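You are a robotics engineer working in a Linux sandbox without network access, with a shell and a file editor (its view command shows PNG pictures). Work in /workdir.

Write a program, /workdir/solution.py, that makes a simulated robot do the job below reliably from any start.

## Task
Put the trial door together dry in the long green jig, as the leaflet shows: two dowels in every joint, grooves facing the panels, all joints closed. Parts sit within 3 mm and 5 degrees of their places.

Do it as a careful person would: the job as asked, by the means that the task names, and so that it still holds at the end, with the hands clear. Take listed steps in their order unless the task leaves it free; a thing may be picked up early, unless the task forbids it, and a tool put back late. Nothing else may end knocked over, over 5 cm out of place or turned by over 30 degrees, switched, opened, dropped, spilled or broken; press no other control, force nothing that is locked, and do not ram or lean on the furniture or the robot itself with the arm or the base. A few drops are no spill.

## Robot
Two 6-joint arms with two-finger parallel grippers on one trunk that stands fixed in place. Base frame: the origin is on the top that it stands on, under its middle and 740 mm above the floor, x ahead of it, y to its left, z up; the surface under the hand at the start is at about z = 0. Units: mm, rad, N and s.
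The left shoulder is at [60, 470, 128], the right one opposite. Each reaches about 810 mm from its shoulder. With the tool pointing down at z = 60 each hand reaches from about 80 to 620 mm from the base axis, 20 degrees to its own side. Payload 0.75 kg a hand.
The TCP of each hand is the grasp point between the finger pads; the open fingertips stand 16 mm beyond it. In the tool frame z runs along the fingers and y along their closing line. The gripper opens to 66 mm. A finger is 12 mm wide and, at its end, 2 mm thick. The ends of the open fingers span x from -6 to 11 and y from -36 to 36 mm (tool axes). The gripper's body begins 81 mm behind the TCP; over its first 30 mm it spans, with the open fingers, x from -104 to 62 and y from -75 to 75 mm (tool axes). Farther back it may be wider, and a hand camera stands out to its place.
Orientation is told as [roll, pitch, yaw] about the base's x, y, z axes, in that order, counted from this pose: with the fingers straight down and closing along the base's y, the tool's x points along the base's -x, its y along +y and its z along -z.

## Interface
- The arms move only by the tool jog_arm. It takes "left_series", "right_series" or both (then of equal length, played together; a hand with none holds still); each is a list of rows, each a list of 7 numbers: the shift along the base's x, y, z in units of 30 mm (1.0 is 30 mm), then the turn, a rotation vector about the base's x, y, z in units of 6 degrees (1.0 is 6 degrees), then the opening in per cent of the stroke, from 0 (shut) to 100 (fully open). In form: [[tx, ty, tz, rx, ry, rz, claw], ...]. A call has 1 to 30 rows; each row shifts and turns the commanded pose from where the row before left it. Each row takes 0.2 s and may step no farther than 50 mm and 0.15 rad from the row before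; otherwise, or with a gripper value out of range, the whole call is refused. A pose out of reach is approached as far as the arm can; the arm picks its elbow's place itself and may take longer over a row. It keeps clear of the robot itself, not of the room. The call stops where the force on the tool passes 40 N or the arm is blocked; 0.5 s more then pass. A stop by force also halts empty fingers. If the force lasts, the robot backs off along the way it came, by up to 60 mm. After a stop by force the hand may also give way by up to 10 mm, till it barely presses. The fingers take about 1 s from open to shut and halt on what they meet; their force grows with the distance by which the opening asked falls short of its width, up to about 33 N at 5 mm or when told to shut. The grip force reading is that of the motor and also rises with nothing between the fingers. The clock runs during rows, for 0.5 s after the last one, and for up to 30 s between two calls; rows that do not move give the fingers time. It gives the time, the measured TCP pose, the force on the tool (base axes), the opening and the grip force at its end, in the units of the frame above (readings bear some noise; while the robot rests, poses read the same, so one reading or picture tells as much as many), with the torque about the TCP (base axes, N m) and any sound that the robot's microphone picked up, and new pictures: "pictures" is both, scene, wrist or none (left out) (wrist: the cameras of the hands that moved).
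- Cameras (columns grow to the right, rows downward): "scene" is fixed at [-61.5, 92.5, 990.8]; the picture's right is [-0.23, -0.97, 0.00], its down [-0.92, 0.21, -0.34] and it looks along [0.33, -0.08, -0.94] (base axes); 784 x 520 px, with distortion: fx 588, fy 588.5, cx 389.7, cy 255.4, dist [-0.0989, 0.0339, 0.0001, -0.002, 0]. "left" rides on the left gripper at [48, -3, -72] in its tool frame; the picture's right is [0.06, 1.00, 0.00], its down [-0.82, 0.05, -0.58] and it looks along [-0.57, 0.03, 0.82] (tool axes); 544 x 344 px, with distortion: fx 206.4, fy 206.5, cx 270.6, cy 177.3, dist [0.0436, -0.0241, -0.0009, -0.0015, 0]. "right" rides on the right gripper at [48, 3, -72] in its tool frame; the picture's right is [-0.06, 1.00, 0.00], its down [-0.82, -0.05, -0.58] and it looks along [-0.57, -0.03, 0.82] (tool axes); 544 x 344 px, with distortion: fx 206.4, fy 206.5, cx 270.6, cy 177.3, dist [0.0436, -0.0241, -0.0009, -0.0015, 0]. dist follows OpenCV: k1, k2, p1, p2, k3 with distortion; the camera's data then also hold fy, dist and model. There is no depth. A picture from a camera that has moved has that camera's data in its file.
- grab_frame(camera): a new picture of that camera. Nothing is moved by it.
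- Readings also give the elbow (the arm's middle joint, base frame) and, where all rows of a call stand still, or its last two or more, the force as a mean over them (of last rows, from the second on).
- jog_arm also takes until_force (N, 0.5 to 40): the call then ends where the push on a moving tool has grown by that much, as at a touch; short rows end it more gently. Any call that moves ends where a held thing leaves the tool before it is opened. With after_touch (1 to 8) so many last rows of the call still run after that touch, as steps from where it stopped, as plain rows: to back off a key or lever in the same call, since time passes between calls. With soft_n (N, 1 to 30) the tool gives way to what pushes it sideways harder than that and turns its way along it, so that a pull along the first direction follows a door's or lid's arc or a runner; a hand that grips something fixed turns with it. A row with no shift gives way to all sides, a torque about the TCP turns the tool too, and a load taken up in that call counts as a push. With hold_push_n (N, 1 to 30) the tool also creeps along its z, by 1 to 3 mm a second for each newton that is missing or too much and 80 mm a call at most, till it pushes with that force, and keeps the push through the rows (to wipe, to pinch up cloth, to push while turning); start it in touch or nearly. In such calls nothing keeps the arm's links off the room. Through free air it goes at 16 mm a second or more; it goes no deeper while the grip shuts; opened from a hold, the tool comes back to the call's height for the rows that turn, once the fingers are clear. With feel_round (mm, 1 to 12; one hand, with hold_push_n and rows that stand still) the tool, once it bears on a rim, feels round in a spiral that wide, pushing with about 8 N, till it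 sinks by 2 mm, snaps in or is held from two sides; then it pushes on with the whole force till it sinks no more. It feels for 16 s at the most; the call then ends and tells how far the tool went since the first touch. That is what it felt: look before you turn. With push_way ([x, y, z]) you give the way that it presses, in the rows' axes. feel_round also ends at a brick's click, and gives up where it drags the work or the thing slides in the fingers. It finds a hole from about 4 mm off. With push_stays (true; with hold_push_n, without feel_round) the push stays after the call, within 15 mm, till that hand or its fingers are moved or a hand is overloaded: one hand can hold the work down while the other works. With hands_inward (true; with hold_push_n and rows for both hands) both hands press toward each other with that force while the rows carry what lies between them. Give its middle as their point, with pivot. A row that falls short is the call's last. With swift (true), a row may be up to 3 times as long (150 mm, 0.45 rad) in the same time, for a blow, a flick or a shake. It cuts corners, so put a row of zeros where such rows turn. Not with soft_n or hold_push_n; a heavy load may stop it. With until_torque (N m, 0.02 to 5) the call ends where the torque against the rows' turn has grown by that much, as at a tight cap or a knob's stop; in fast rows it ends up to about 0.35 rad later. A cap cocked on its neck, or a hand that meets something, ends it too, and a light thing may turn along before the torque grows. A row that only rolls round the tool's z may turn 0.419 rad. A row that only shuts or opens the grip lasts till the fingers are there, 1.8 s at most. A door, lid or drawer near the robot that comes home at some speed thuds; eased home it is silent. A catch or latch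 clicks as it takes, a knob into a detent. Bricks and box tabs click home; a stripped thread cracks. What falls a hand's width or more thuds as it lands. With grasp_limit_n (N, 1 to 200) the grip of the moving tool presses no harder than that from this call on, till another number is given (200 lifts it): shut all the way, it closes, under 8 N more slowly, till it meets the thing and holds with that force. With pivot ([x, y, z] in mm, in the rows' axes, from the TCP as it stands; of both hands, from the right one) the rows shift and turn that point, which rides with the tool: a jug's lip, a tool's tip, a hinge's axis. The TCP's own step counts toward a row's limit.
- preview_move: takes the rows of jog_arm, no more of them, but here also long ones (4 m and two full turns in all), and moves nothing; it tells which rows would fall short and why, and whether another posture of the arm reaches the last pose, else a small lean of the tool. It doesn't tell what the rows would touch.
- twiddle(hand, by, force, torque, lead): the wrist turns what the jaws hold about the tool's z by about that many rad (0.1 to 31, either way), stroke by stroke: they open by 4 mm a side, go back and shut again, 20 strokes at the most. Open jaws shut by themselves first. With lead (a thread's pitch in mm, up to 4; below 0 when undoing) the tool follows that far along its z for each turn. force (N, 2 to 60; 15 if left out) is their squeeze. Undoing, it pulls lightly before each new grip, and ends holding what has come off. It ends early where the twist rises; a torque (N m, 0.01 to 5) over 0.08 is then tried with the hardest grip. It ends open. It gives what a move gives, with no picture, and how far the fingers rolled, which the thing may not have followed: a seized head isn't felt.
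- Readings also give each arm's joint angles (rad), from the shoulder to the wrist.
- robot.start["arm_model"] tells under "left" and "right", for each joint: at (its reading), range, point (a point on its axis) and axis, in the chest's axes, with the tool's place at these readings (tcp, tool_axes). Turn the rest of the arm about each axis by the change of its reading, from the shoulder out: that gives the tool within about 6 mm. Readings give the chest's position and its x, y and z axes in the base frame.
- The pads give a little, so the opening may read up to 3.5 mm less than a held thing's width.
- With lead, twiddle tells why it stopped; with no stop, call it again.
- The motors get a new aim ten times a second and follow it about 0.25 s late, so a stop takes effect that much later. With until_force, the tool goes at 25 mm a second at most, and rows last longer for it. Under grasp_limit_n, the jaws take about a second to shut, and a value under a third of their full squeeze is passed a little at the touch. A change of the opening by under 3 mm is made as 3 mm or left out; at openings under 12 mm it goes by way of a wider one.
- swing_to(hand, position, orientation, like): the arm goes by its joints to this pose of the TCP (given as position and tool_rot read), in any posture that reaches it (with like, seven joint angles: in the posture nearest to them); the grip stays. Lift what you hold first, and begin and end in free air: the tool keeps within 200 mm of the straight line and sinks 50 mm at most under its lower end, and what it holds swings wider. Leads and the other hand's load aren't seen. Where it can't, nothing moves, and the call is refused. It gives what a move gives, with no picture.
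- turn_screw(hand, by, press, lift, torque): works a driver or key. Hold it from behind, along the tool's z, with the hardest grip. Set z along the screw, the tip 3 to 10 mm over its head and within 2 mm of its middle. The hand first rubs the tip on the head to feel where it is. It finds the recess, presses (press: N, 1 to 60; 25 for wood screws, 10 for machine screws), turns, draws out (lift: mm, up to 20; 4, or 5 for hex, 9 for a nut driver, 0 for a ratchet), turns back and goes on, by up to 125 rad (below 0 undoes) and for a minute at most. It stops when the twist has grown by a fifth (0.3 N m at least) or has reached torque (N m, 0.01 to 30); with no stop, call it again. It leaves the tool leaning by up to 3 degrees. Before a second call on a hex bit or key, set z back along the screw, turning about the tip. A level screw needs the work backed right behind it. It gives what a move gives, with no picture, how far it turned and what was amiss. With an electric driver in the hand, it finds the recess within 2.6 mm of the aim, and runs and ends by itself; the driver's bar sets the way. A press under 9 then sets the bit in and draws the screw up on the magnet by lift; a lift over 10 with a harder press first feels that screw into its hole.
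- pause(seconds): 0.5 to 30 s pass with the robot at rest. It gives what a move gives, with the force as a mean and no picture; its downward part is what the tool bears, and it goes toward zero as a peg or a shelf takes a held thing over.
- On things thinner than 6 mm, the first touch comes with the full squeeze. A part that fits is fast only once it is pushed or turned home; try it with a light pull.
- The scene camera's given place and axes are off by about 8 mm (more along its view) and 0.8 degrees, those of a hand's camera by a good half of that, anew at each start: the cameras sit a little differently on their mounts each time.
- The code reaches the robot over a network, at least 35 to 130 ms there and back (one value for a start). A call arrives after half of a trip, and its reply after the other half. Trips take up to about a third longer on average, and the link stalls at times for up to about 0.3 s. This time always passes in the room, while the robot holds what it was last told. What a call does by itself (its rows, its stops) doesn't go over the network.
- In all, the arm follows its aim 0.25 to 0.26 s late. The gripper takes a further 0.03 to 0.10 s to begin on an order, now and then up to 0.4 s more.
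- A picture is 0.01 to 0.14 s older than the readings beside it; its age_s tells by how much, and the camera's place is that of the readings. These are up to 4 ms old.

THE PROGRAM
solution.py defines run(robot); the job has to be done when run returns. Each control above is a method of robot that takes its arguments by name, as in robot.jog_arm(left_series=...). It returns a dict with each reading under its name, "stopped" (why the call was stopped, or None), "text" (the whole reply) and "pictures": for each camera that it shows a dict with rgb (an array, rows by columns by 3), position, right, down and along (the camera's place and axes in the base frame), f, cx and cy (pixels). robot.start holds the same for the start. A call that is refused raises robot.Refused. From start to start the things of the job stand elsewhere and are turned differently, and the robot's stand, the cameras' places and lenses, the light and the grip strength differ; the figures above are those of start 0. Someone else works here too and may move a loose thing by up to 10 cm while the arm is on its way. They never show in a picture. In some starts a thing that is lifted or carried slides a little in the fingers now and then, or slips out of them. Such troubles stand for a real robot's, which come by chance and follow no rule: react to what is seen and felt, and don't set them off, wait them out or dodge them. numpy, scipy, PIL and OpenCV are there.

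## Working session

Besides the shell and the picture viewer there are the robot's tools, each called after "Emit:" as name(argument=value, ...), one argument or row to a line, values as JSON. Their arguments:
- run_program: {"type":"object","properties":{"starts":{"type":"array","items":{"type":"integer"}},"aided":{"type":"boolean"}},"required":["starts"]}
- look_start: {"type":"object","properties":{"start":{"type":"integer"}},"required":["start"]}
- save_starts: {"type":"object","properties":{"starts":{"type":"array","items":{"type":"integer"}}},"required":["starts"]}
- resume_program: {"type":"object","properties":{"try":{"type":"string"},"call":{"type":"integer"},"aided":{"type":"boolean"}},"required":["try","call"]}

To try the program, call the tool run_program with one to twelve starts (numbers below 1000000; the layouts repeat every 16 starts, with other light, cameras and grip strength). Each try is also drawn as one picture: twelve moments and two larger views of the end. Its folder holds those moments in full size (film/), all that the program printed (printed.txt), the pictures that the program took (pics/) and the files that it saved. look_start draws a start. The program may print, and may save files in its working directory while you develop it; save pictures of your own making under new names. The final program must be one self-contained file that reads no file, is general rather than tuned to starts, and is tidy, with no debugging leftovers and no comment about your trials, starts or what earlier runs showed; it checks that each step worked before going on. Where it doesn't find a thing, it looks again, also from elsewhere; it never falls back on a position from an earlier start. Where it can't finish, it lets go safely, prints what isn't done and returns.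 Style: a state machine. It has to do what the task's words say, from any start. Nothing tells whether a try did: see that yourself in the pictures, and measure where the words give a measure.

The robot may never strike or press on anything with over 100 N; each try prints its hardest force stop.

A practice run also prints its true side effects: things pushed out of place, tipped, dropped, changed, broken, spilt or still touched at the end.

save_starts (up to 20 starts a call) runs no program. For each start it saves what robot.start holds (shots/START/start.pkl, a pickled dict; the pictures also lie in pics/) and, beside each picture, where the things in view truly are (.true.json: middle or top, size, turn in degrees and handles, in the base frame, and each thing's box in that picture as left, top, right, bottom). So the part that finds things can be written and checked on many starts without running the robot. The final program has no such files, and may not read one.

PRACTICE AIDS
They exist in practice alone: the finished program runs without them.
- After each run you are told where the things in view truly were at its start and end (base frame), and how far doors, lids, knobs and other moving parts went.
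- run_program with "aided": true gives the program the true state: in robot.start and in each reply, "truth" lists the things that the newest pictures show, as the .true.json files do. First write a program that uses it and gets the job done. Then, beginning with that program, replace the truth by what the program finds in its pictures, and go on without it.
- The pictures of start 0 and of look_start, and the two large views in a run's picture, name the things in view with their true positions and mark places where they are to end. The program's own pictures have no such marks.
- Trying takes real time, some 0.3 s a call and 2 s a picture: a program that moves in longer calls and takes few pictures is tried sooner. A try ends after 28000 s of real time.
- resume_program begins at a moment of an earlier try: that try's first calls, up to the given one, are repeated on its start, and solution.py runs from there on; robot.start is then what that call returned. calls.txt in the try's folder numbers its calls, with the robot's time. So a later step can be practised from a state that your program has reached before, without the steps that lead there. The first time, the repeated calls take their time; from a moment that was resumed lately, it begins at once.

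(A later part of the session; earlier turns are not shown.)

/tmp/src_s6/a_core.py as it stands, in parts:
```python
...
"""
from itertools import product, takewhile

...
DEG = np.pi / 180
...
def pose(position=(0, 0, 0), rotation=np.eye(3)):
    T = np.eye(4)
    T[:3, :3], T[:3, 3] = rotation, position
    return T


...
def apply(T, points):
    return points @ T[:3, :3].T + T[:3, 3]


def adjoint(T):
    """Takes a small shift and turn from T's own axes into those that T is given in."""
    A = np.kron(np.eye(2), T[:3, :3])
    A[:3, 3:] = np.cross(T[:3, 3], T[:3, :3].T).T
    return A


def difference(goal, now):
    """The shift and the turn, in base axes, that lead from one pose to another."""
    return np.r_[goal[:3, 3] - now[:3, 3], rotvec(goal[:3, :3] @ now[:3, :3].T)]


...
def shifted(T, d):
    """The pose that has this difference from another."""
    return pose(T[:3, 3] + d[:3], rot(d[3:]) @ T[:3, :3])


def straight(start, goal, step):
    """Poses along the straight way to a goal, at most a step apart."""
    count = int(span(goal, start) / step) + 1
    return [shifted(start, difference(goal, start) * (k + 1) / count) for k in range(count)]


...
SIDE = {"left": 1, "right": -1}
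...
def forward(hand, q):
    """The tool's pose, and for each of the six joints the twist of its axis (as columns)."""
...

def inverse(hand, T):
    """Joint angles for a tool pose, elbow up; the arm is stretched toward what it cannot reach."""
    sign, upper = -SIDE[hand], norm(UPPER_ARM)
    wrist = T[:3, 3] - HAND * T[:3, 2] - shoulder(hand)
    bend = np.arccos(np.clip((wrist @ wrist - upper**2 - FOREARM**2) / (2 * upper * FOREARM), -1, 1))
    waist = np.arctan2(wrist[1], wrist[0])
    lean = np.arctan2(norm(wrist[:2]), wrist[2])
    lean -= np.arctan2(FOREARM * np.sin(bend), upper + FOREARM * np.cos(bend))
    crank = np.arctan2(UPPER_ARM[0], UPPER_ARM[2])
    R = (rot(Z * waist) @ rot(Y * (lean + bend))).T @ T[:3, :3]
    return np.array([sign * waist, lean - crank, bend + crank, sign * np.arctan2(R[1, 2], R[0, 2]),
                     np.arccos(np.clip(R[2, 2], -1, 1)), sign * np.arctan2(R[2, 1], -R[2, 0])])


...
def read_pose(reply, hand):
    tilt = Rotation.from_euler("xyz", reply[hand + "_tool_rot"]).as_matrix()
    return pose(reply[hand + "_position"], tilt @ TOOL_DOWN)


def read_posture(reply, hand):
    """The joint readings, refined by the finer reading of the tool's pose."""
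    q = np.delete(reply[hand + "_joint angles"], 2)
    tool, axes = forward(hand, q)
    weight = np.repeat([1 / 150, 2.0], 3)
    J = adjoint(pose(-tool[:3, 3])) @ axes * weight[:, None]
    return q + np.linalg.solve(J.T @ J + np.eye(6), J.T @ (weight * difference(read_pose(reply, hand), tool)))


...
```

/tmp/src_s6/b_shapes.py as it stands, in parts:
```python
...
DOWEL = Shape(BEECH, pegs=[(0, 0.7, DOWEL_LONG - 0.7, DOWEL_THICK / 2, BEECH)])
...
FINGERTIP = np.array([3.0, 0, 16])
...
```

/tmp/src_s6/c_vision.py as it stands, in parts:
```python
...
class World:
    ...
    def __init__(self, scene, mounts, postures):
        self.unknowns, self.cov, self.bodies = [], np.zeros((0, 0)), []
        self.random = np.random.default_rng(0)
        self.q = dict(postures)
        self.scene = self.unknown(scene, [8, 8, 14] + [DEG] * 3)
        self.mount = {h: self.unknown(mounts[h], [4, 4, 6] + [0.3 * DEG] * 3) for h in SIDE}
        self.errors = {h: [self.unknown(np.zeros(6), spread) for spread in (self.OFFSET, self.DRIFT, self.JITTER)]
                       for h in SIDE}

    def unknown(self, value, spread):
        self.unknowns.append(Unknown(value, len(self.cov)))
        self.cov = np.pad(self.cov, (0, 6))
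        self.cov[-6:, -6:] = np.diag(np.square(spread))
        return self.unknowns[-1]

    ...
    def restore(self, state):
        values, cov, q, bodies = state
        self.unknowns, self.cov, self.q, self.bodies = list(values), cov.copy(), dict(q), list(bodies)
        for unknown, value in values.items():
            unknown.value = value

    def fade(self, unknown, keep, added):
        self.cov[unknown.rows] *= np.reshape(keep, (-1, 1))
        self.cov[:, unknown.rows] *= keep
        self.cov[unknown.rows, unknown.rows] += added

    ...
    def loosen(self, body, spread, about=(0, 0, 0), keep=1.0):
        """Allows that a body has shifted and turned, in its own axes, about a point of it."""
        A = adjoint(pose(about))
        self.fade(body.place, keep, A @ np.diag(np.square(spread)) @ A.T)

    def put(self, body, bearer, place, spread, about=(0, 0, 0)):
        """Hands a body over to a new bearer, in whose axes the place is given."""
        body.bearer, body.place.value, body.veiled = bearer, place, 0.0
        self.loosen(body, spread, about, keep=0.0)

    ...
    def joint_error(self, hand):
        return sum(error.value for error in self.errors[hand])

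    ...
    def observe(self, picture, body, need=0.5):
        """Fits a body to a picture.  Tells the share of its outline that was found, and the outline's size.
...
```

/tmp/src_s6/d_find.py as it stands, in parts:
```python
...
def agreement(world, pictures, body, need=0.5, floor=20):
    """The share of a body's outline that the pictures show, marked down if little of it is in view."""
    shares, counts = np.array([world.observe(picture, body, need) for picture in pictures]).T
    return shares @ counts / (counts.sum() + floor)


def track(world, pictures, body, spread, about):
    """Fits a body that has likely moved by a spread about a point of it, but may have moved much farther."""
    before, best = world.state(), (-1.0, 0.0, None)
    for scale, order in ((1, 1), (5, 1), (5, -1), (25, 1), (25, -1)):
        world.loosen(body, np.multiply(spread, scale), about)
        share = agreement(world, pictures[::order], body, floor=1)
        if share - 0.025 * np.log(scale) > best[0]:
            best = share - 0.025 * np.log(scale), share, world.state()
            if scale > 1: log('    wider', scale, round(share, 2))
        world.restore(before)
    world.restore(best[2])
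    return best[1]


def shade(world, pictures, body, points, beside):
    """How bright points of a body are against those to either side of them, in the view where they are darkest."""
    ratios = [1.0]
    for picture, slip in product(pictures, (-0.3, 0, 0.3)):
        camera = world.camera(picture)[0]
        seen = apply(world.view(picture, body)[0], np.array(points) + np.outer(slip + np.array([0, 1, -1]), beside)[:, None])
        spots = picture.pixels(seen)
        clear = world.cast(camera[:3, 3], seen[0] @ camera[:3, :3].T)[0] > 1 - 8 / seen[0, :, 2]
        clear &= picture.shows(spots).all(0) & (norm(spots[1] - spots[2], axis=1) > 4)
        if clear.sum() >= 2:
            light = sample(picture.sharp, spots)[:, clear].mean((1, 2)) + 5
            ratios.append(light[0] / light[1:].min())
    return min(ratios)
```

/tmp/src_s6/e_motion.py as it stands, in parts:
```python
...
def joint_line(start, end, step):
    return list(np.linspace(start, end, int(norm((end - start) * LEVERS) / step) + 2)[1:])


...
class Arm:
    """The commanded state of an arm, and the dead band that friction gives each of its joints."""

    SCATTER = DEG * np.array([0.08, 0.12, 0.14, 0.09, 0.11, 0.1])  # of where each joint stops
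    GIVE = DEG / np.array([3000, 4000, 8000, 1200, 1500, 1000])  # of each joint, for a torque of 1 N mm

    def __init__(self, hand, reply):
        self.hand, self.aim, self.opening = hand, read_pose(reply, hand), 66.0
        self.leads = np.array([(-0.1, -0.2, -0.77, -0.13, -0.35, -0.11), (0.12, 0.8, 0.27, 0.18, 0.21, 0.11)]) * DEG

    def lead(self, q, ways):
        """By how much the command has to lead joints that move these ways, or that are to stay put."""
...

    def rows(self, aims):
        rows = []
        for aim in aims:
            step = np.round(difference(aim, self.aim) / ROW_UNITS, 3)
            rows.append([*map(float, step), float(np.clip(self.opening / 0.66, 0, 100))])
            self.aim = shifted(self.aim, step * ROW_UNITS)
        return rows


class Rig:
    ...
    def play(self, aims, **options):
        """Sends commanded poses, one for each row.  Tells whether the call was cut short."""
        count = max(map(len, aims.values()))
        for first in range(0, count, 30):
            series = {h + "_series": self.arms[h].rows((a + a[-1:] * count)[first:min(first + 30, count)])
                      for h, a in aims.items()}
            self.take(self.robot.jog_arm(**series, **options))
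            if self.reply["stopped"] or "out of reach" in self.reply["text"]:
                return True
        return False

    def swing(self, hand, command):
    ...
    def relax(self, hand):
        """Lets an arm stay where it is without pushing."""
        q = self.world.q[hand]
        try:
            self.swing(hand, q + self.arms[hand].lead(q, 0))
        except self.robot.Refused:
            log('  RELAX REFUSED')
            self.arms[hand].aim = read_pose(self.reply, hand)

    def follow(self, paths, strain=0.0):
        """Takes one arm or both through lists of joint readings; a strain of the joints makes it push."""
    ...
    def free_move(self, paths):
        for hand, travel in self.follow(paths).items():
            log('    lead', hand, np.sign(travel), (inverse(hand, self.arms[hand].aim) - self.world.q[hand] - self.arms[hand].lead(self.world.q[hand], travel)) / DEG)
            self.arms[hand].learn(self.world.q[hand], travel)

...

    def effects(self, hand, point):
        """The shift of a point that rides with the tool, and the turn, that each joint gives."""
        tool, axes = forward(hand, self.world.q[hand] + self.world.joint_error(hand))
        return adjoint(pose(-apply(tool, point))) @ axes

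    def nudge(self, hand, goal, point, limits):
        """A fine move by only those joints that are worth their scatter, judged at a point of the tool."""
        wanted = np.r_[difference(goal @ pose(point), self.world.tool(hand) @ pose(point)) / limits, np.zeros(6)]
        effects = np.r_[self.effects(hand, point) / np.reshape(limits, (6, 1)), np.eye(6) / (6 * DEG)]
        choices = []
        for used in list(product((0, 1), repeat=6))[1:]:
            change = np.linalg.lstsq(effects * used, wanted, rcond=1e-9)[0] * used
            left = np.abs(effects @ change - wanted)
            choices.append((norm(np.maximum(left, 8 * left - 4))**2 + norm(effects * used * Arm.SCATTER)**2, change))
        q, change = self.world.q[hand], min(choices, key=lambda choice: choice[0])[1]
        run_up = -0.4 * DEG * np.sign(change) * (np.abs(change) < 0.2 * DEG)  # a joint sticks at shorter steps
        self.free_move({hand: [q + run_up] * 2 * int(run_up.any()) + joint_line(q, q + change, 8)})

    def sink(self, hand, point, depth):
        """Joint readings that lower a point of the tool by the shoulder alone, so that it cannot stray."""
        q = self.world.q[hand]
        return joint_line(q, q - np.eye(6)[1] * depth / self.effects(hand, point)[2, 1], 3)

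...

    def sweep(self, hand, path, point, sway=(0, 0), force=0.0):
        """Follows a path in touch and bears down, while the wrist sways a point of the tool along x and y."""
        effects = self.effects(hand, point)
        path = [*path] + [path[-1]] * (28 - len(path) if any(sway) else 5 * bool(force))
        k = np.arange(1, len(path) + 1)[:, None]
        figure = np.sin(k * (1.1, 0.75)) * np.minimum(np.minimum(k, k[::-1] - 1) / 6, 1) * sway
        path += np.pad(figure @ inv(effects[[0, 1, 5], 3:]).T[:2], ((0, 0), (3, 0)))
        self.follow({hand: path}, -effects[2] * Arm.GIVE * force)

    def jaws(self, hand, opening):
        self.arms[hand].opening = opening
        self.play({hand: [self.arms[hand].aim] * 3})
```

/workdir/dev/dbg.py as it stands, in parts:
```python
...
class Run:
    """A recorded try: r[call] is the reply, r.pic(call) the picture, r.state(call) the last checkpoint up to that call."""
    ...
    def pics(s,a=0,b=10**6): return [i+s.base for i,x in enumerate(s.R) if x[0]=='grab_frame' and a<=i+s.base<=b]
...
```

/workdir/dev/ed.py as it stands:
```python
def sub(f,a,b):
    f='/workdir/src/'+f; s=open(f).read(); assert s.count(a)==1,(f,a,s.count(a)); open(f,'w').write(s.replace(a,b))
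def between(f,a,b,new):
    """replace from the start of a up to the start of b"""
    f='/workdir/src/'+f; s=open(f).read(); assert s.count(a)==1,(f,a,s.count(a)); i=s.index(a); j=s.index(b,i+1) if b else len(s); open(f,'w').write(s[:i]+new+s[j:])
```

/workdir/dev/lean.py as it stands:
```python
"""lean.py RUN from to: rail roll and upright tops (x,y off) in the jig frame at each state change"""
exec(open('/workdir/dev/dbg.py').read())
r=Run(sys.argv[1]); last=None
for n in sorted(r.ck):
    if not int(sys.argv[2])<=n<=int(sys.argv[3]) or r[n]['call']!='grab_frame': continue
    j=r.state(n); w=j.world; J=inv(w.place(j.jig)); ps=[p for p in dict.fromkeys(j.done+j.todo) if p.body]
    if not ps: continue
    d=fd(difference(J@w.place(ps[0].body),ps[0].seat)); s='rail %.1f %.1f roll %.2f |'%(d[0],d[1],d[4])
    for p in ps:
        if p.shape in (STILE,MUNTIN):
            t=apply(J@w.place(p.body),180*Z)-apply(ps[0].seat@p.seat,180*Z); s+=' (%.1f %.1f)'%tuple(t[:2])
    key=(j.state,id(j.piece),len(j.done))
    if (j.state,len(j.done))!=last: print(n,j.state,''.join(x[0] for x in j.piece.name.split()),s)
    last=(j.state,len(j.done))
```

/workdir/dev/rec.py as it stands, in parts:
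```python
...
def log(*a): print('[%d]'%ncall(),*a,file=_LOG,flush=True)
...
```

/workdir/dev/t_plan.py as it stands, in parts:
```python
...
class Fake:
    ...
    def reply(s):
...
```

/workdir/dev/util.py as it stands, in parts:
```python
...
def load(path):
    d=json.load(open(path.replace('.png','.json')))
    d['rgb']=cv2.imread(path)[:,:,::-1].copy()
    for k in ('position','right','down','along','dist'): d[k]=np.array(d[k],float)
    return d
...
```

```bash
cd /workdir && for s in 1 3 6 12 15; do echo "== $s"; grep -a 'slid \|swung\|TROUBLE\|CHECKPOINT slide' runs/029_start$s/log.txt | sed -e 's/  */ /g; s/CHECKPOINT slide/##/; s/ t=.*//' | python3 -c "
import sys,re
row=''
for l in sys.stdin:
    v=[x.split() for x in re.findall(r'\[([-\d. ]+)\]',l.split(' ',1)[1])]
    if '##' in l: print(row); row=l.strip()[:16]
    elif 'slid' in l: row+=' (%.1f %.1f z%.1f t%.1f)'%tuple(map(float,v[0][:4]))
    elif 'swung' in l: row+=' SW(%.1f %.1f) top(%.1f %.1f)'%tuple(map(float,v[0][:2]+v[1][:2]))
    else: row+=' T:'+l.split()[2]
print(row)" | cut -c1-170; done; dev/lq 029_start15 400 450 | cut -c1-120 | grep -v wider
```

```text
== 1
 T:check
[445] ## left pa (1.9 3.7 z0.2 t3.2) (4.6 1.2 z0.7 t2.5) SW(5.7 1.7) top(2.3 -0.3)
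[524] ## muntin (-0.4 5.2 z2.1 t3.5) (0.3 2.4 z1.8 t2.5) SW(-1.4 2.4) top(-1.4 3.1) T:check
[595] ## right p (0.4 6.4 z1.5 t3.5) (0.0 0.8 z0.1 t1.5) SW(-0.3 2.9) top(0.1 2.6)
[653] ## right s (-2.7 4.0 z2.6 t3.5) (0.2 -1.4 z2.4 t2.0) SW(-2.2 -1.2) top(-1.4 3.3) T:check T:press T:press T:check T:check T:check T:check T:check T:check T:regrip T:
== 3

[359] ## right p (-1.6 -2.9 z2.9 t-2.9) (-0.7 -2.0 z2.3 t-2.6) SW(-2.4 -2.6) top(-2.1 -1.3)
[408] ## muntin (0.2 -4.9 z1.5 t-3.5) (0.0 -1.7 z0.5 t-2.4) SW(-1.4 -1.6) top(-0.6 -2.0) T:check
== 6
 T:check
[380] ## left pa (1.7 3.0 z4.9 t3.4) (0.5 0.9 z4.0 t2.8) SW(-0.5 2.3) top(-0.0 2.1)
[458] ## muntin (-1.7 2.6 z2.3 t3.3) (-2.0 2.3 z2.4 t3.1) SW(-1.7 3.6) top(-1.4 2.8) T:poise
[505] ## muntin (-2.4 1.8 z4.0 t3.0) (-1.3 -2.3 z4.0 t2.3) SW(-1.6 1.1) top(-1.5 1.7) T:lower T:lower
[566] ## muntin (-1.6 0.4 z3.6 t2.8) (-1.1 -2.4 z3.7 t1.8) SW(-3.6 -3.5) top(-2.7 1.4) T:poise
[622] ## muntin (-0.7 3.8 z1.4 t3.4) (-0.3 -1.3 z0.7 t1.6) SW(-2.8 0.7) top(-2.1 2.7) T:check
== 12
 T:check
== 15
 T:check T:grasp
[437] ## right p (-1.6 -1.5 z2.6 t-3.0) (-1.1 2.0 z1.4 t-1.9) SW(-0.9 -1.9) top(1.0 -0.9) T:poise
[500] ## right p (-1.8 -3.5 z2.6 t-3.2) (-1.6 -0.3 z2.0 t-2.2) SW(-2.3 -2.0) top(-2.3 -1.4) T:poise
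[557] ## right p (-0.1 -2.1 z3.5 t-2.9) (-0.0 -1.2 z3.2 t-2.5) SW(-2.3 -2.0) top(-2.7 -0.1) T:poise
[620] ## right p (-1.2 -4.8 z2.6 t-3.4) (-0.4 -2.4 z2.4 t-2.6) SW(-1.0 -3.8) top(-1.6 -1.7) T:poise
[676] ## right p (-1.7 -5.8 z1.6 t-3.6) (-0.9 -2.1 z0.5 t-2.3) SW(-1.4 -3.9) top(-1.6 -2.1) T:lower
[406] STOP stopped in row 8 (right hand): the held thing left the tool; the commanded pose is now the measured one
[407] TROUBLE grasp a move was cut short
[431] held 55 [-0.46 0.46 -0.34 0.03 0.11 0.01]
[437] held [ 1.37 0.9 -0.89 -0.22 -0.48 -0.15]
[443] align [ 2.83 -3.06 1.31 -0.51 0.86 -0.28]
[448] align [-0.42 -2.43 1.2 -0.92 0.13 -0.16]Traceback (most recent call last):
  File "<string>", line 7, in <module>
    elif 'slid' in l: row+=' (%.1f %.1f z%.1f t%.1f)'%tuple(map(float,v[0][:4]))
                                                                      ~^^^
IndexError: list index out of range
Traceback (most recent call last):
  File "<string>", line 7, in <module>
    elif 'slid' in l: row+=' (%.1f %.1f z%.1f t%.1f)'%tuple(map(float,v[0][:4]))
                                                                      ~^^^
IndexError: list index out of range
Traceback (most recent call last):
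  File "<string>", line 7, in <module>
    elif 'slid' in l: row+=' (%.1f %.1f z%.1f t%.1f)'%tuple(map(float,v[0][:4]))
                                                                      ~^^^
IndexError: list index out of range
```

```bash
cd /workdir && dev/lq 029_start15 455 500 | cut -c1-120 | grep -v wider;  dev/lq 029_start15 690 720 | cut -c1-120 | grep -v wider; python3 dev/lean.py 029_start15 370 720 | sed -n '3~3p'; python3 -c "
exec(open('dev/dbg.py').read())
r=Run('029_start15'); print([(n,r[n]['args']['camera'][0]) for n in r.pics(450,500)+r.pics(700,730)])"
```

```text
[458] align [-0.33 -0.44 0.98 -0.34 0.31 -0. ]
[460] slid [-1.58 -1.48 2.65 -3.01 0.13 0.17] [ 5.9 11. 4.8]
[462] slid [-1.13 2.05 1.44 -1.9 0.19 0.28]
[465] swung [-0.86 -1.89 0.64 -0.4 0.71 0.59] [ 1. -0.91 0.72 -0.4 0.71 0.59] [3.34 6.58 2.15]
[471] align [-0.66 -2.16 3.14 -0.52 1.27 -0.07]
[477] align [-1.17 -3.37 0.01 -1.73 0.52 0.15]
[480] align [-0.81 -3.18 0.12 -1.16 -0.21 0.14]
[486] align [-0.62 -2.73 0.16 -1.11 0.31 0.09]
[489] align [-0.73 -3.16 0.02 -1.68 0.11 0.07]
[492] align [-1.31 -3.02 0.38 -1.08 0.29 0.25]
[492] TROUBLE poise the part cannot be brought into line
[500] held [ 0.29 -19.78 -1.94 -5.84 -0.18 -0.17]
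[690] swung [-1.45 -3.85 0.88 -0.7 -0.06 0.07] [-1.61 -2.06 0.85 -0.7 -0.06 0.07] [1.37 4.41 0.7 ]
[693] align [ 0.2 -4.61 0.03 -1.88 -0.29 -0.68]
[696] align [-0. -5.27 0.03 -2.39 0.17 -0.62]
[699] align [ 0.34 -5.38 0.03 -2.02 -0.01 -0.67]
[703] align [ 0.2 -5. 0.03 -2.13 -0.02 -0.14]
[708] align [ 0.34 -5.02 0.03 -2.09 0.19 -0.12]
[714] align [ 0.83 -1.75 1.34 -0.74 0.2 0.27]
[715] lower [ 2.43 1.56 12.59 0.05 -0.36 0.32] [-5.9 -4.9 12.3]
[716] lower 0 [ 1.91 1.42 12.19 -0.05 -0.45 0.51] [-1.32 -2.89 14.03]
[717] lower 1.2 [ 1.76 1.35 11.67 -0.34 -0.49 0.89] [-1.3 -0.8 12.3]
[718] lower 2.0 [ 2.12 1.99 11.57 -0.5 -0.66 1.15] [ 0.4 1.3 12.9]
[718] TROUBLE lower the part does not enter
[718] ## give_up right panel t=1429
[718] real 2130.8016974925995
402 grasp rp rail 0.3 -0.9 roll -0.83 | (-2.6 -0.1)
431 carry rp rail 0.3 -0.9 roll -0.81 | (-2.5 -0.1)
492 recover rp rail 1.2 0.6 roll -4.50 | (-16.7 -3.0)
549 recover rp rail 1.8 1.1 roll -5.41 | (-17.9 -9.8)
612 recover rp rail 2.8 1.7 roll -5.20 | (-18.0 -7.7)
668 recover rp rail 3.0 2.8 roll -7.24 | (-25.2 -9.0)
714 lower rp rail 3.0 3.3 roll -6.24 | (-17.8 -9.4)
[(453, 'l'), (454, 'r'), (457, 'l'), (458, 'r'), (461, 'l'), (462, 'r'), (464, 'l'), (465, 'r'), (470, 'l'), (471, 'r'), (476, 'l'), (477, 'r'), (479, 'l'), (480, 'r'), (485, 'l'), (486, 'r'), (488, 'l'), (489, 'r'), (491, 'l'), (492, 'r'), (494, 'l'), (495, 'r'), (499, 'l'), (500, 'r'), (702, 'l'), (703, 'r'), (707, 'l'), (708, 'r'), (713, 'l'), (714, 'r')]
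```

```bash
cd /workdir
cat > dev/givefit.py <<'E'
exec(open('/workdir/dev/dbg.py').read()); import re
M=pickle.load(open('/tmp/moves_%s.pkl'%sys.argv[1],'rb'))
c0=np.array([0,.21,-.04,.03,-.07,.01]); c1=np.array([0,-.344,-.084,-.545,-.313,0]); D=[]
for (s,h),L in M.items():
    P={int(m[1]):float(m[2]) for m in re.finditer(r'\[(\d+)\] +press %s \S+ \S+ (\d+)'%h,open('/workdir/runs/%s_start%s/log.txt'%(sys.argv[1],s)).read())}
    for n,kind,C,q,raw in L:
        if n in P:
            T,ax=forward(h,q); g=-(adjoint(pose(-apply(T,-100*Z)))@ax)[2]/100; E=adjoint(pose(-apply(T,FINGERTIP+2*X)))@ax
            D.append((P[n],T[2,3],(C[-1]-q)/DEG-c0-c1*g,E[:3],int(s),SIDE[h]))
for lab,sel in (('high',lambda z:z>150),('low',lambda z:z<150)):
    A=[d for d in D if sel(d[1])]; print(lab,len(A))
    F=np.array([d[0] for d in A]); Ld=np.array([d[2] for d in A]); E=np.array([d[3] for d in A])
    for j in range(6):
        t=-F*E[:,2,j]; G=np.c_[t/1000,np.ones(len(t))]; k=np.linalg.lstsq(G,Ld[:,j],rcond=None)[0]
        print('  ',j+1,'torque sd %.0f'%t.std(),'stiff %.0f const %.2f resid %.2f'%(1000/k[0] if abs(k[0])>1e-6 else 0,k[1],(Ld[:,j]-G@k).std()))
E
python3 dev/givefit.py 029
```

```text
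high 111
   1 torque sd 0 stiff 0 const 0.02 resid 0.10
   2 torque sd 2864 stiff 3534 const 0.13 resid 0.48
   3 torque sd 1732 stiff 4922 const -0.24 resid 0.34
   4 torque sd 328 stiff 1923 const -0.01 resid 0.19
   5 torque sd 382 stiff 29772 const -0.07 resid 0.28
   6 torque sd 4 stiff -2190 const 0.06 resid 0.14
low 281
   1 torque sd 0 stiff 0 const 0.06 resid 0.13
   2 torque sd 2556 stiff 3322 const 0.34 resid 0.31
   3 torque sd 1442 stiff 4857 const -0.15 resid 0.31
   4 torque sd 129 stiff 9799 const 0.11 resid 0.18
   5 torque sd 174 stiff 1356 const -0.19 resid 0.19
   6 torque sd 3 stiff 20148 const 0.03 resid 0.15
```

```bash
cd /workdir && cp -r src /tmp/src_s8a && python3 - <<'E'
exec(open('dev/ed.py').read())
# ---- kinematics helper
sub('a_core.py','''def inverse(hand, T):''','''def effects(hand, q, point):
    """The shift of a point that rides with the tool, and the turn, that each joint gives (as columns)."""
    tool, axes = forward(hand, q)
    return adjoint(pose(-apply(tool, point))) @ axes


def inverse(hand, T):''')
sub('a_core.py','''    tool, axes = forward(hand, q)
    weight = np.repeat([1 / 150, 2.0], 3)
    J = adjoint(pose(-tool[:3, 3])) @ axes * weight[:, None]
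    return q + np.linalg.solve(J.T @ J + np.eye(6), J.T @ (weight * difference(read_pose(reply, hand), tool)))
''','''    weight = np.repeat([1 / 150, 2.0], 3)
    J, off = effects(hand, q, 0 * Z) * weight[:, None], difference(read_pose(reply, hand), forward(hand, q)[0])
    return q + np.linalg.solve(J.T @ J + np.eye(6), J.T @ (weight * off))
''')
sub('a_core.py','from itertools import','from collections import Counter\nfrom itertools import')
# ---- vision
sub('c_vision.py','self.scene = self.unknown(scene, [8, 8, 14] + [DEG] * 3)','self.scene = self.unknown(scene, np.zeros(6))')
sub('c_vision.py','''    def fade(self, unknown''','''    def best_of(self, fit, options):
        """Tries a fit with each option, keeps the outcome of the one that scores best and tells that score."""
        before, outcomes = self.state(), []
        for option in options:
            outcomes.append((fit(option), self.state()))
            self.restore(before)
        score, state = max(outcomes, key=lambda outcome: outcome[0])
        self.restore(state)
        return score

    def fade(self, unknown''')
between('d_find.py','def track(','def shade(','''def calibrate(world, pictures, bodies):
    """Fits fixed things to the pictures of one camera, in several orders because a first fit may mislead."""
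    def fit(first):
        for picture, body in product(pictures[first:] + pictures[:first], bodies):
            world.observe(picture, body)
        return np.mean([agreement(world, pictures, body, need=np.inf) for body in bodies])

    return world.best_of(fit, range(5))


def track(world, pictures, body, spread, about):
    """Fits a body that has likely moved by a spread about a point of it, but may have moved much farther."""
    def fit(scale):
        world.loosen(body, np.multiply(spread, abs(scale)), about)
        share = agreement(world, pictures[::np.sign(scale)], body, floor=1)
        return share - caution * np.log(abs(scale)), share, scale

    caution = 0.08 if body.shape is DOWEL else 0.03  # a dowel is easily taken for the next one
    _, share, scale = world.best_of(fit, (1, 5, -5, 25, -25))
    if scale != 1: log('    wider', body.shape.size[1], scale, round(share, 2))
    return share


''')
# ---- motion
between('e_motion.py','    SCATTER = DEG','    def rows(self','''    # The middle and the half width of the bands, and what each mm of lever of the hand's weight adds to them.
    MIDDLE = DEG * np.array([(0, 0.21, -0.04, 0.03, -0.07, 0), (0, -0.00344, -0.00084, -0.0054, -0.0031, 0)])
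    HALF = DEG * np.array([(0.125, 0.16, 0.22, 0.155, 0.225, 0.12), (0, 0.0021, 0.00085, 0.0004, 0.0005, 0)])
    SCATTER = np.repeat([0.38, 0.13 * DEG], 3)  # of the pose that a call ends at
    GIVE = DEG / np.array([3000, 4000, 7000, 1800, 2800, 1000])  # of each joint, for a torque of 1 N mm

    def __init__(self, hand, reply):
        self.hand, self.aim, self.opening = hand, read_pose(reply, hand), 66.0
        self.trim = np.zeros((2, 6))  # what this arm's bands have turned out to differ by

    def lead(self, q, ways):
        """By how much the command has to lead joints that move these ways, or that are to stay put."""
        lever = -effects(self.hand, q, -100 * Z)[2]
        middle = self.MIDDLE[0] + self.MIDDLE[1] * lever + self.trim[0]
        return middle + np.sign(ways) * (self.HALF[0] + self.HALF[1] * np.abs(lever) + self.trim[1])

    def learn(self, q, travel):
        miss = np.clip(inverse(self.hand, self.aim) - q - self.lead(q, travel), -0.3 * DEG, 0.3 * DEG)
        self.trim += 0.05 * np.array([miss, miss * np.sign(travel)]) * (travel != 0) - 0.01 * self.trim

    def commands(self, q, postures, strain):
        """Commanded poses that take the joints through postures and ease them to rest, and each one's last travel."""
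        aims, travel = [self.aim], np.zeros(6)
        for count, posture in enumerate(postures, 1):
            change = posture - q
            moves = np.abs(change) > np.where(change * travel > 0, 0.0, 0.02 * DEG)
            travel = np.where(moves, change + travel * (change * travel > 0), travel)
            q = q + change * moves
            command = q + self.lead(q, travel) + strain * min(count / 3, 1)
            aims += straight(aims[-1], forward(self.hand, command)[0], 31)
        almost = shifted(aims[-1], 0.07 * difference(aims[-2], aims[-1]))
        return [*aims[1:-1], almost, aims[-1], aims[-1], aims[-1]], travel

''')
sub('e_motion.py','''            if self.reply["stopped"] or "out of reach" in self.reply["text"]:
                return True''','''            if self.reply["stopped"] or "out of reach" in self.reply["text"]:
                for hand in aims:
                    self.arms[hand].aim = read_pose(self.reply, hand)
                return True''')
sub('e_motion.py','''            log('  RELAX REFUSED')
            self.arms[hand].aim = read_pose(self.reply, hand)
''','''            log('  RELAX REFUSED')
            self.play({hand: self.arms[hand].commands(q, [q], 0.0)[0]})
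''')
between('e_motion.py','    def effects(self','    def sink(self','''    def effects(self, hand, point):
        return effects(hand, self.world.q[hand] + self.world.joint_error(hand), point)

    def nudge(self, hand, goal, point, limits):
        """A fine move by only those joints that are worth their scatter, judged at a point of the tool."""
        wanted = np.r_[difference(goal @ pose(point), self.world.tool(hand) @ pose(point)) / limits, np.zeros(6)]
        gains = np.r_[self.effects(hand, point) / np.reshape(limits, (6, 1)), np.eye(6) / (6 * DEG)]
        scatter = np.minimum(norm(inv(self.effects(hand, 0 * Z)) * Arm.SCATTER, axis=1), 0.2 * DEG)
        choices = []
        for used in list(product((0, 1), repeat=6))[1:]:
            change = np.linalg.lstsq(gains * used, wanted, rcond=1e-9)[0] * used
            left = np.abs(gains @ change - wanted)
            choices.append((norm(np.maximum(left, 8 * left - 4))**2 + norm(gains * used * scatter)**2, change))
        q, change = self.world.q[hand], min(choices, key=lambda choice: choice[0])[1]
        self.free_move({hand: joint_line(q, q + change, 8)})

''')
between('e_motion.py','    def sweep(self','    def jaws(self','''    def sweep(self, hand, path, point, sway=(0, 0), force=0.0, pace=1.0, fade=6):
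        """Follows a path in touch and bears down, while the wrist sways a point of the tool along x and y.

        The sway dies away over the last so many rows.
        """
        gains = self.effects(hand, point)
        path = [*path] + [path[-1]] * (max(26, fade + 6) - len(path) if any(sway) else 3 * bool(force))
        k = np.arange(1, len(path) + 1)[:, None]
        figure = np.sin(pace * k * (1.1, 0.75)) * np.minimum(np.minimum(k / 6, (k[::-1] - 1) / fade), 1) * sway
        path += np.pad(figure @ inv(gains[[0, 1, 5], 3:]).T[:2], ((0, 0), (3, 0)))
        self.follow({hand: path}, -gains[2] * Arm.GIVE * force)

''')
E
python3 - <<'E'
import numpy as np
p=[np.zeros(6)]*3; p+=np.ones((3,6)); print(type(p),len(p))
E
```

```text
<class 'numpy.ndarray'> 3
```

```bash
cd /workdir && wc -l src/*.py && cat src/a_core.py src/b_shapes.py
```

```text
  163 src/a_core.py
  161 src/b_shapes.py
  384 src/c_vision.py
  122 src/d_find.py
  259 src/e_motion.py
  617 src/f_job.py
 1706 total
"""Dry assembly of the trial door: two rails, three uprights, two panels and twelve dowels.

The shapes of the parts are known; their places are found in pictures.  One Kalman filter holds
the poses of all things together with the errors of the arms' joints and of the cameras' mounts,
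and every picture refines it by the edges that it shows.  A state machine works down the leaflet.
Units are mm and rad.  Poses are 4 x 4 matrices in the base frame.
"""
from collections import Counter
from itertools import product, takewhile

import cv2
import numpy as np
from numpy.linalg import inv, norm
from scipy.spatial.distance import cdist
from scipy.spatial.transform import Rotation

# ---------------------------------------------------------------------------------- geometry

X, Y, Z = np.eye(3)
DEG = np.pi / 180


def rot(vector):
    return cv2.Rodrigues(np.asarray(vector, float))[0]


def rotvec(matrix):
    return Rotation.from_matrix(matrix[:3, :3]).as_rotvec()


def pose(position=(0, 0, 0), rotation=np.eye(3)):
    T = np.eye(4)
    T[:3, :3], T[:3, 3] = rotation, position
    return T


def turn(vector, about=(0, 0, 0)):
    return pose(about - rot(vector) @ about, rot(vector))


def apply(T, points):
    return points @ T[:3, :3].T + T[:3, 3]


def adjoint(T):
    """Takes a small shift and turn from T's own axes into those that T is given in."""
    A = np.kron(np.eye(2), T[:3, :3])
    A[:3, 3:] = np.cross(T[:3, 3], T[:3, :3].T).T
    return A


def difference(goal, now):
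    """The shift and the turn, in base axes, that lead from one pose to another."""
    return np.r_[goal[:3, 3] - now[:3, 3], rotvec(goal[:3, :3] @ now[:3, :3].T)]


def span(a, b):
    """How far apart two poses are, a turn being counted by the way that the wrist goes."""
    cosine = ((a[:3, :3] * b[:3, :3]).sum() - 1) / 2
    return max(norm(a[:3, 3] - b[:3, 3]), 220 * np.arccos(np.clip(cosine, -1, 1)))


def shifted(T, d):
    """The pose that has this difference from another."""
    return pose(T[:3, 3] + d[:3], rot(d[3:]) @ T[:3, :3])


def straight(start, goal, step):
    """Poses along the straight way to a goal, at most a step apart."""
    count = int(span(goal, start) / step) + 1
    return [shifted(start, difference(goal, start) * (k + 1) / count) for k in range(count)]


def unit(v):
    return v / (norm(v, axis=-1, keepdims=True) + 1e-12)


def box_distance(points, half):
    """How far points lie outside a box round the origin; below zero inside it."""
    outside = np.abs(points) - half
    return norm(np.maximum(outside, 0), axis=-1) + np.minimum(outside.max(-1), 0)


def raised(T, height):
    return pose(height * Z) @ T


HALF_TURN = turn(Z * np.pi)

# -------------------------------------------------------------------------------- kinematics

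SIDE = {"left": 1, "right": -1}
OTHER = {"left": "right", "right": "left"}
TOOL_DOWN = np.diag([-1.0, 1.0, -1.0])
UPPER_ARM, FOREARM, HAND = np.array([60.0, 0, 300]), 300.0, 199.7


def shoulder(hand):
    return np.array([60.0, 470 * SIDE[hand], 128])


def forward(hand, q):
    """The tool's pose, and for each of the six joints the twist of its axis (as columns)."""
    roll = -SIDE[hand] * Z
    links = (0 * Z, UPPER_ARM, FOREARM * Z, 0 * Z, 0 * Z, HAND * Z)
    point, R, points, axes = shoulder(hand), np.eye(3), [], []
    for axis, angle, link in zip((roll, Y, Y, roll, Y, roll), q, links):
        points.append(point)
        axes.append(R @ axis)
        R = R @ rot(axis * angle)
        point = point + R @ link
    return pose(point, R), np.c_[np.cross(points, axes), axes].T


def effects(hand, q, point):
    """The shift of a point that rides with the tool, and the turn, that each joint gives (as columns)."""
    tool, axes = forward(hand, q)
    return adjoint(pose(-apply(tool, point))) @ axes


def inverse(hand, T):
    """Joint angles for a tool pose, elbow up; the arm is stretched toward what it cannot reach."""
    sign, upper = -SIDE[hand], norm(UPPER_ARM)
    wrist = T[:3, 3] - HAND * T[:3, 2] - shoulder(hand)
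    bend = np.arccos(np.clip((wrist @ wrist - upper**2 - FOREARM**2) / (2 * upper * FOREARM), -1, 1))
    waist = np.arctan2(wrist[1], wrist[0])
    lean = np.arctan2(norm(wrist[:2]), wrist[2])
    lean -= np.arctan2(FOREARM * np.sin(bend), upper + FOREARM * np.cos(bend))
    crank = np.arctan2(UPPER_ARM[0], UPPER_ARM[2])
    R = (rot(Z * waist) @ rot(Y * (lean + bend))).T @ T[:3, :3]
    return np.array([sign * waist, lean - crank, bend + crank, sign * np.arctan2(R[1, 2], R[0, 2]),
                     np.arccos(np.clip(R[2, 2], -1, 1)), sign * np.arctan2(R[2, 1], -R[2, 0])])


def elbow(hand, q):
    return shoulder(hand) + rot(-SIDE[hand] * Z * q[0]) @ rot(Y * q[1]) @ UPPER_ARM


def comfortable(hand, q, spare=0.0):
    """Whether a posture has so many degrees of travel to spare, and its elbow keeps off the wall on the left."""
    low, high = np.array([(26, -120, 15, -165), (150, 120, 121, 165)])
    within = (q[2:] / DEG > low + spare) & (q[2:] / DEG < high - spare)
    return within.all() and elbow(hand, q)[1] < 502


def read_pose(reply, hand):
    tilt = Rotation.from_euler("xyz", reply[hand + "_tool_rot"]).as_matrix()
    return pose(reply[hand + "_position"], tilt @ TOOL_DOWN)


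def read_posture(reply, hand):
    """The joint readings, refined by the finer reading of the tool's pose."""
    q = np.delete(reply[hand + "_joint angles"], 2)
    weight = np.repeat([1 / 150, 2.0], 3)
    J, off = effects(hand, q, 0 * Z) * weight[:, None], difference(read_pose(reply, hand), forward(hand, q)[0])
    return q + np.linalg.solve(J.T @ J + np.eye(6), J.T @ (weight * off))


def pointing(heading, tilt=0.0):
    """The tool's axes when its camera looks toward a heading and the fingers are tilted that way too."""
    return rot(Z * heading * DEG) @ rot(-Y * tilt * DEG) @ TOOL_DOWN


# ------------------------------------------------------------------------------------ shapes
# A shape's origin is the middle of its underside: x is through the door, y along it and z up.

THICK, WIDE, GROOVE_DEEP = 12.0, 42.0, 5.0
RAIL_LONG, RAIL_HIGH, UPRIGHT_LONG = 346.0, 42.0, 180.0
PANEL_THICK, PANEL_WIDE, PANEL_HIGH = 5.0, 118.0, 188.0
DOWEL_THICK, DOWEL_LONG = 6.0, 35.0
JOINTS, HOLES = (152.0, 0.0, -152.0), (10.0, -10.0)
RAIL_BORE, UPRIGHT_BORE = 15.0, 20.0
JIG_PLATE, JIG_FLOOR, JIG_TOP = 9.0, 12.0, 36.0
HOLDER_FLOOR, HOLDER_TOP = 5.0, 36.0
RACK_TOP, RACK_FLOOR, RACK_PITCH = 20.0, 8.0, 28.0

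BENCH, WOOD, GREEN, WHITE, GREY, SAGE, HOLE, BEECH, VAGUE, BACKDROP = range(10)
COLOURS = np.array([(165, 125, 95), (195, 142, 80), (110, 150, 115), (240, 232, 222), (160, 152, 145),
                    (145, 170, 130), (40, 30, 20), (230, 190, 140), (0, 0, 0), (165, 125, 95)], float)


def box(paint, x, y, z):
    """Each extent is a pair of limits, or one number for a half width about zero."""
    return np.array([np.sort(e) if np.ndim(e) else (-e, e) for e in (x, y, z)], float).T, paint


def hole(y, z):
    return y, z - 0.05, z + 0.05, DOWEL_THICK / 2, HOLE


class Shape:
    """Boxes and upright cylinders (y, bottom, top, radius, paint), with points along their edges."""

    def __init__(self, paint, boxes=(), pegs=()):
        self.paint, self.boxes, self.pegs = paint, list(boxes), list(pegs)
        limits = [b for b, _ in boxes] + [box(0, r, (y - r, y + r), (a, b))[0] for y, a, b, r, _ in pegs]
        self.limits = np.array([np.min(limits, (0, 1)), np.max(limits, (0, 1))])
        self.size = self.limits[1] - self.limits[0]
        self.footprint = np.ptp([b for b, p in boxes if p == paint] or limits, (0, 1))[:2]
        self.corners = np.stack(np.meshgrid(*self.limits.T), -1).reshape(-1, 3)
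        points, ways = [], []
        for (low, high), _ in boxes:
            for axis in range(3):
                count = int((high - low)[axis] / 1.5)
                for u, v in ((0, 0), (0, 1), (1, 0), (1, 1)):
                    share = np.c_[(np.arange(count) + 0.5) / max(count, 1), np.full((count, 2), (u, v))]
                    points.append(low + np.roll(share, axis, 1) * (high - low))
                    ways.append(np.tile(np.eye(3)[axis], (count, 1)))
        ring = np.array([rot(Z * a) @ X for a in np.arange(24) * 15 * DEG])
        for y, _, top, radius, colour in pegs:
            if colour == HOLE:
                points.append(ring * radius + (0, y, top))
                ways.append(np.cross(Z, ring))
        self.points = np.vstack(points + [np.zeros((0, 3))])
        self.ways = np.vstack(ways + [np.zeros((0, 3))])

    def distance(self, points):
        return box_distance(points - self.limits.mean(0), self.size / 2)

    def edges(self, eye):
        """Points on the edges and their directions; a dowel's outline depends on the eye's place."""
        points, ways = [self.points], [self.ways]
        for y, bottom, top, radius, colour in self.pegs:
            if colour == HOLE:
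                continue
            toward = (eye - y * Y) * (1, 1, 0)
            half = np.arccos(min(radius / norm(toward), 1))
            heights = np.arange(bottom + 1, top - 0.5, 0.7)[:, None]
            for angle in (half, -half):
                points.append(y * Y + rot(Z * angle) @ unit(toward) * radius * 1.001 + heights * Z)
                ways.append(np.tile(Z, (len(heights), 1)))
            ring = np.array([rot(Z * a) @ unit(toward) for a in np.linspace(-1.2, 1.2, 9)])
            for level, sign in ((top, -1), (top, 1), (bottom, 1)):
                points.append(sign * ring * radius + (0, y, level))
                ways.append(np.cross(Z, ring))
        return np.vstack(points), np.vstack(ways)

    def cast(self, eye, rays):
        """For each ray: how far along it the shape is hit, the paint there and the face's axis."""
        slope = 1 / np.where(np.abs(rays) < 1e-9, 1e-9, rays)
        depth, paint, face = np.full(len(rays), np.inf), np.zeros(len(rays), int), np.zeros(len(rays), int)

        def slabs(limits, rows):
            a, b = (limits[0] - eye) * slope[rows], (limits[1] - eye) * slope[rows]
            return np.minimum(a, b), np.maximum(a, b)

        def enter(near, far, colour):
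            first = near.max(1)
            hit = (first < far.min(1)) & (first > 0) & (first < depth[rows])
            depth[rows[hit]], paint[rows[hit]], face[rows[hit]] = first[hit], colour, near.argmax(1)[hit]

        near, far = slabs(self.limits, slice(None))
        rows = np.flatnonzero(np.maximum(near.max(1), 0) < far.min(1))
        if len(rows):
            for limits, colour in self.boxes:
                enter(*slabs(limits, rows), colour)
            for y, bottom, top, radius, colour in self.pegs:
                near, far = slabs(np.array([bottom * Z, top * Z]), rows)
                flat, off = rays[rows, :2], eye[:2] - (0, y)
                a, b = (flat**2).sum(1) + 1e-12, flat @ off
                root = np.sqrt(np.maximum(b * b - a * (off @ off - radius**2), 0))
                near[:, :2], far[:, :2] = ((-b - root) / a)[:, None], ((-b + root) / a)[:, None]
                enter(near, far, colour)
        return depth, paint, face


def rail_shape(groove_up):
    half, floor = RAIL_LONG / 2, RAIL_HIGH - GROOVE_DEEP
    cheeks = [box(WHITE, (3 * s, 6 * s), half, (0, RAIL_HIGH)) for s in (1, -1)]
    if not groove_up:
        return Shape(WHITE, cheeks + [box(WHITE, 3, half, (GROOVE_DEEP, RAIL_HIGH))])
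    return Shape(WHITE, cheeks + [box(GREY, 3, half, (0, floor))],
                 [hole(y + dy, floor) for y in JOINTS for dy in HOLES])


def upright_shape(grooves):
    """A muntin has two grooves; a stile has one, on its +y side."""
    half = WIDE / 2
    core = (-half + GROOVE_DEEP * (grooves == 2), half - GROOVE_DEEP)
    cheeks = [box(WHITE, (3 * s, 6 * s), half, (0, UPRIGHT_LONG)) for s in (1, -1)]
    return Shape(WHITE, cheeks + [box(WHITE, 3, core, (0, UPRIGHT_LONG))],
                 [hole(y, UPRIGHT_LONG) for y in HOLES])


JIG = Shape(GREEN, [box(GREEN, 20.2, 200.2, (JIG_PLATE, JIG_TOP)), box(WOOD, 39.5, 200.2, (0, JIG_PLATE))]
            + [box(VAGUE, x, y, (JIG_TOP, JIG_TOP + 0.1))
               for x, y in ((8.3, 175), (20, (174, 177.5)), (20, (-174, -177.5)))])
RACK = Shape(WOOD, [box(WOOD, 12, 175.5, (0, RACK_TOP))])
FULL_RACK = Shape(WOOD, RACK.boxes, [(RACK_PITCH * (i - 5.5), RACK_TOP, RACK_FLOOR + DOWEL_LONG - 0.7, DOWEL_THICK / 2,
                                      BEECH) for i in range(12)])
LOWER_RAIL, UPPER_RAIL = rail_shape(True), rail_shape(False)
STILE, MUNTIN = upright_shape(1), upright_shape(2)
ANY_UPRIGHT = Shape(WHITE, [box(WHITE, THICK / 2, WIDE / 2, (0, UPRIGHT_LONG))], STILE.pegs)
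PANEL = Shape(SAGE, [box(SAGE, PANEL_THICK / 2, PANEL_WIDE / 2, (0, PANEL_HIGH))])
DOWEL = Shape(BEECH, pegs=[(0, 0.7, DOWEL_LONG - 0.7, DOWEL_THICK / 2, BEECH)])

# The outline of the finger on the +y side as its camera sees it, from the pad's plane, in tool axes.
FINGER = np.array([(15.5, 14.6, -20), (8.2, 0.7, 16), (8.2, 0, 16), (-2, 0, 16), (-13.2, 3.1, -20)])
FINGERTIP = np.array([3.0, 0, 16])


def finger_outline(sign, opening):
    return (FINGER + Y * opening / 2) * (1, sign, 1)


# Rows of balls (centre and radius) that cover a finger and the rest of the hand, in tool axes.
FINGER_BALLS = np.vstack([np.linspace(*row) for row in (
    ((1, 1.5, 13.5, 3), (-12, 13, -45, 11), 10), ((5, 1.5, 13.5, 3), (14, 13, -45, 11), 10),
    ((1, 9, -25, 8), (1, 14, -70, 13), 4), ((-12, 14, -65, 13), (14, 14, -65, 13), 2))])
HAND_BALLS = np.vstack([np.linspace(*row) for row in (
    ((-10, -65, -92, 13), (-10, 65, -92, 13), 9), ((10, -65, -92, 13), (10, 65, -92, 13), 9),
    ((53, 0, -81, 15), (25, 0, -100, 12), 3), ((-30, 0, -125, 34), (-80, 0, -128, 34), 3),
    ((0, 0, -125, 38), (0, 0, -HAND, 38), 4))])


def arm_balls(hand, q, opening):
    """Balls in the base frame that cover an arm."""
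    tool, middle = forward(hand, q)[0], elbow(hand, q)
    finger = FINGER_BALLS + (0, opening / 2, 0, 0)
    balls = np.vstack([finger, finger * (1, -1, 1, 1), HAND_BALLS])
    balls[:, :3] = apply(tool, balls[:, :3])
    return np.vstack([balls, np.linspace(balls[-1], (*middle, 42), 9),
                      np.linspace((*middle, 50), (*shoulder(hand), 60), 6)])
```

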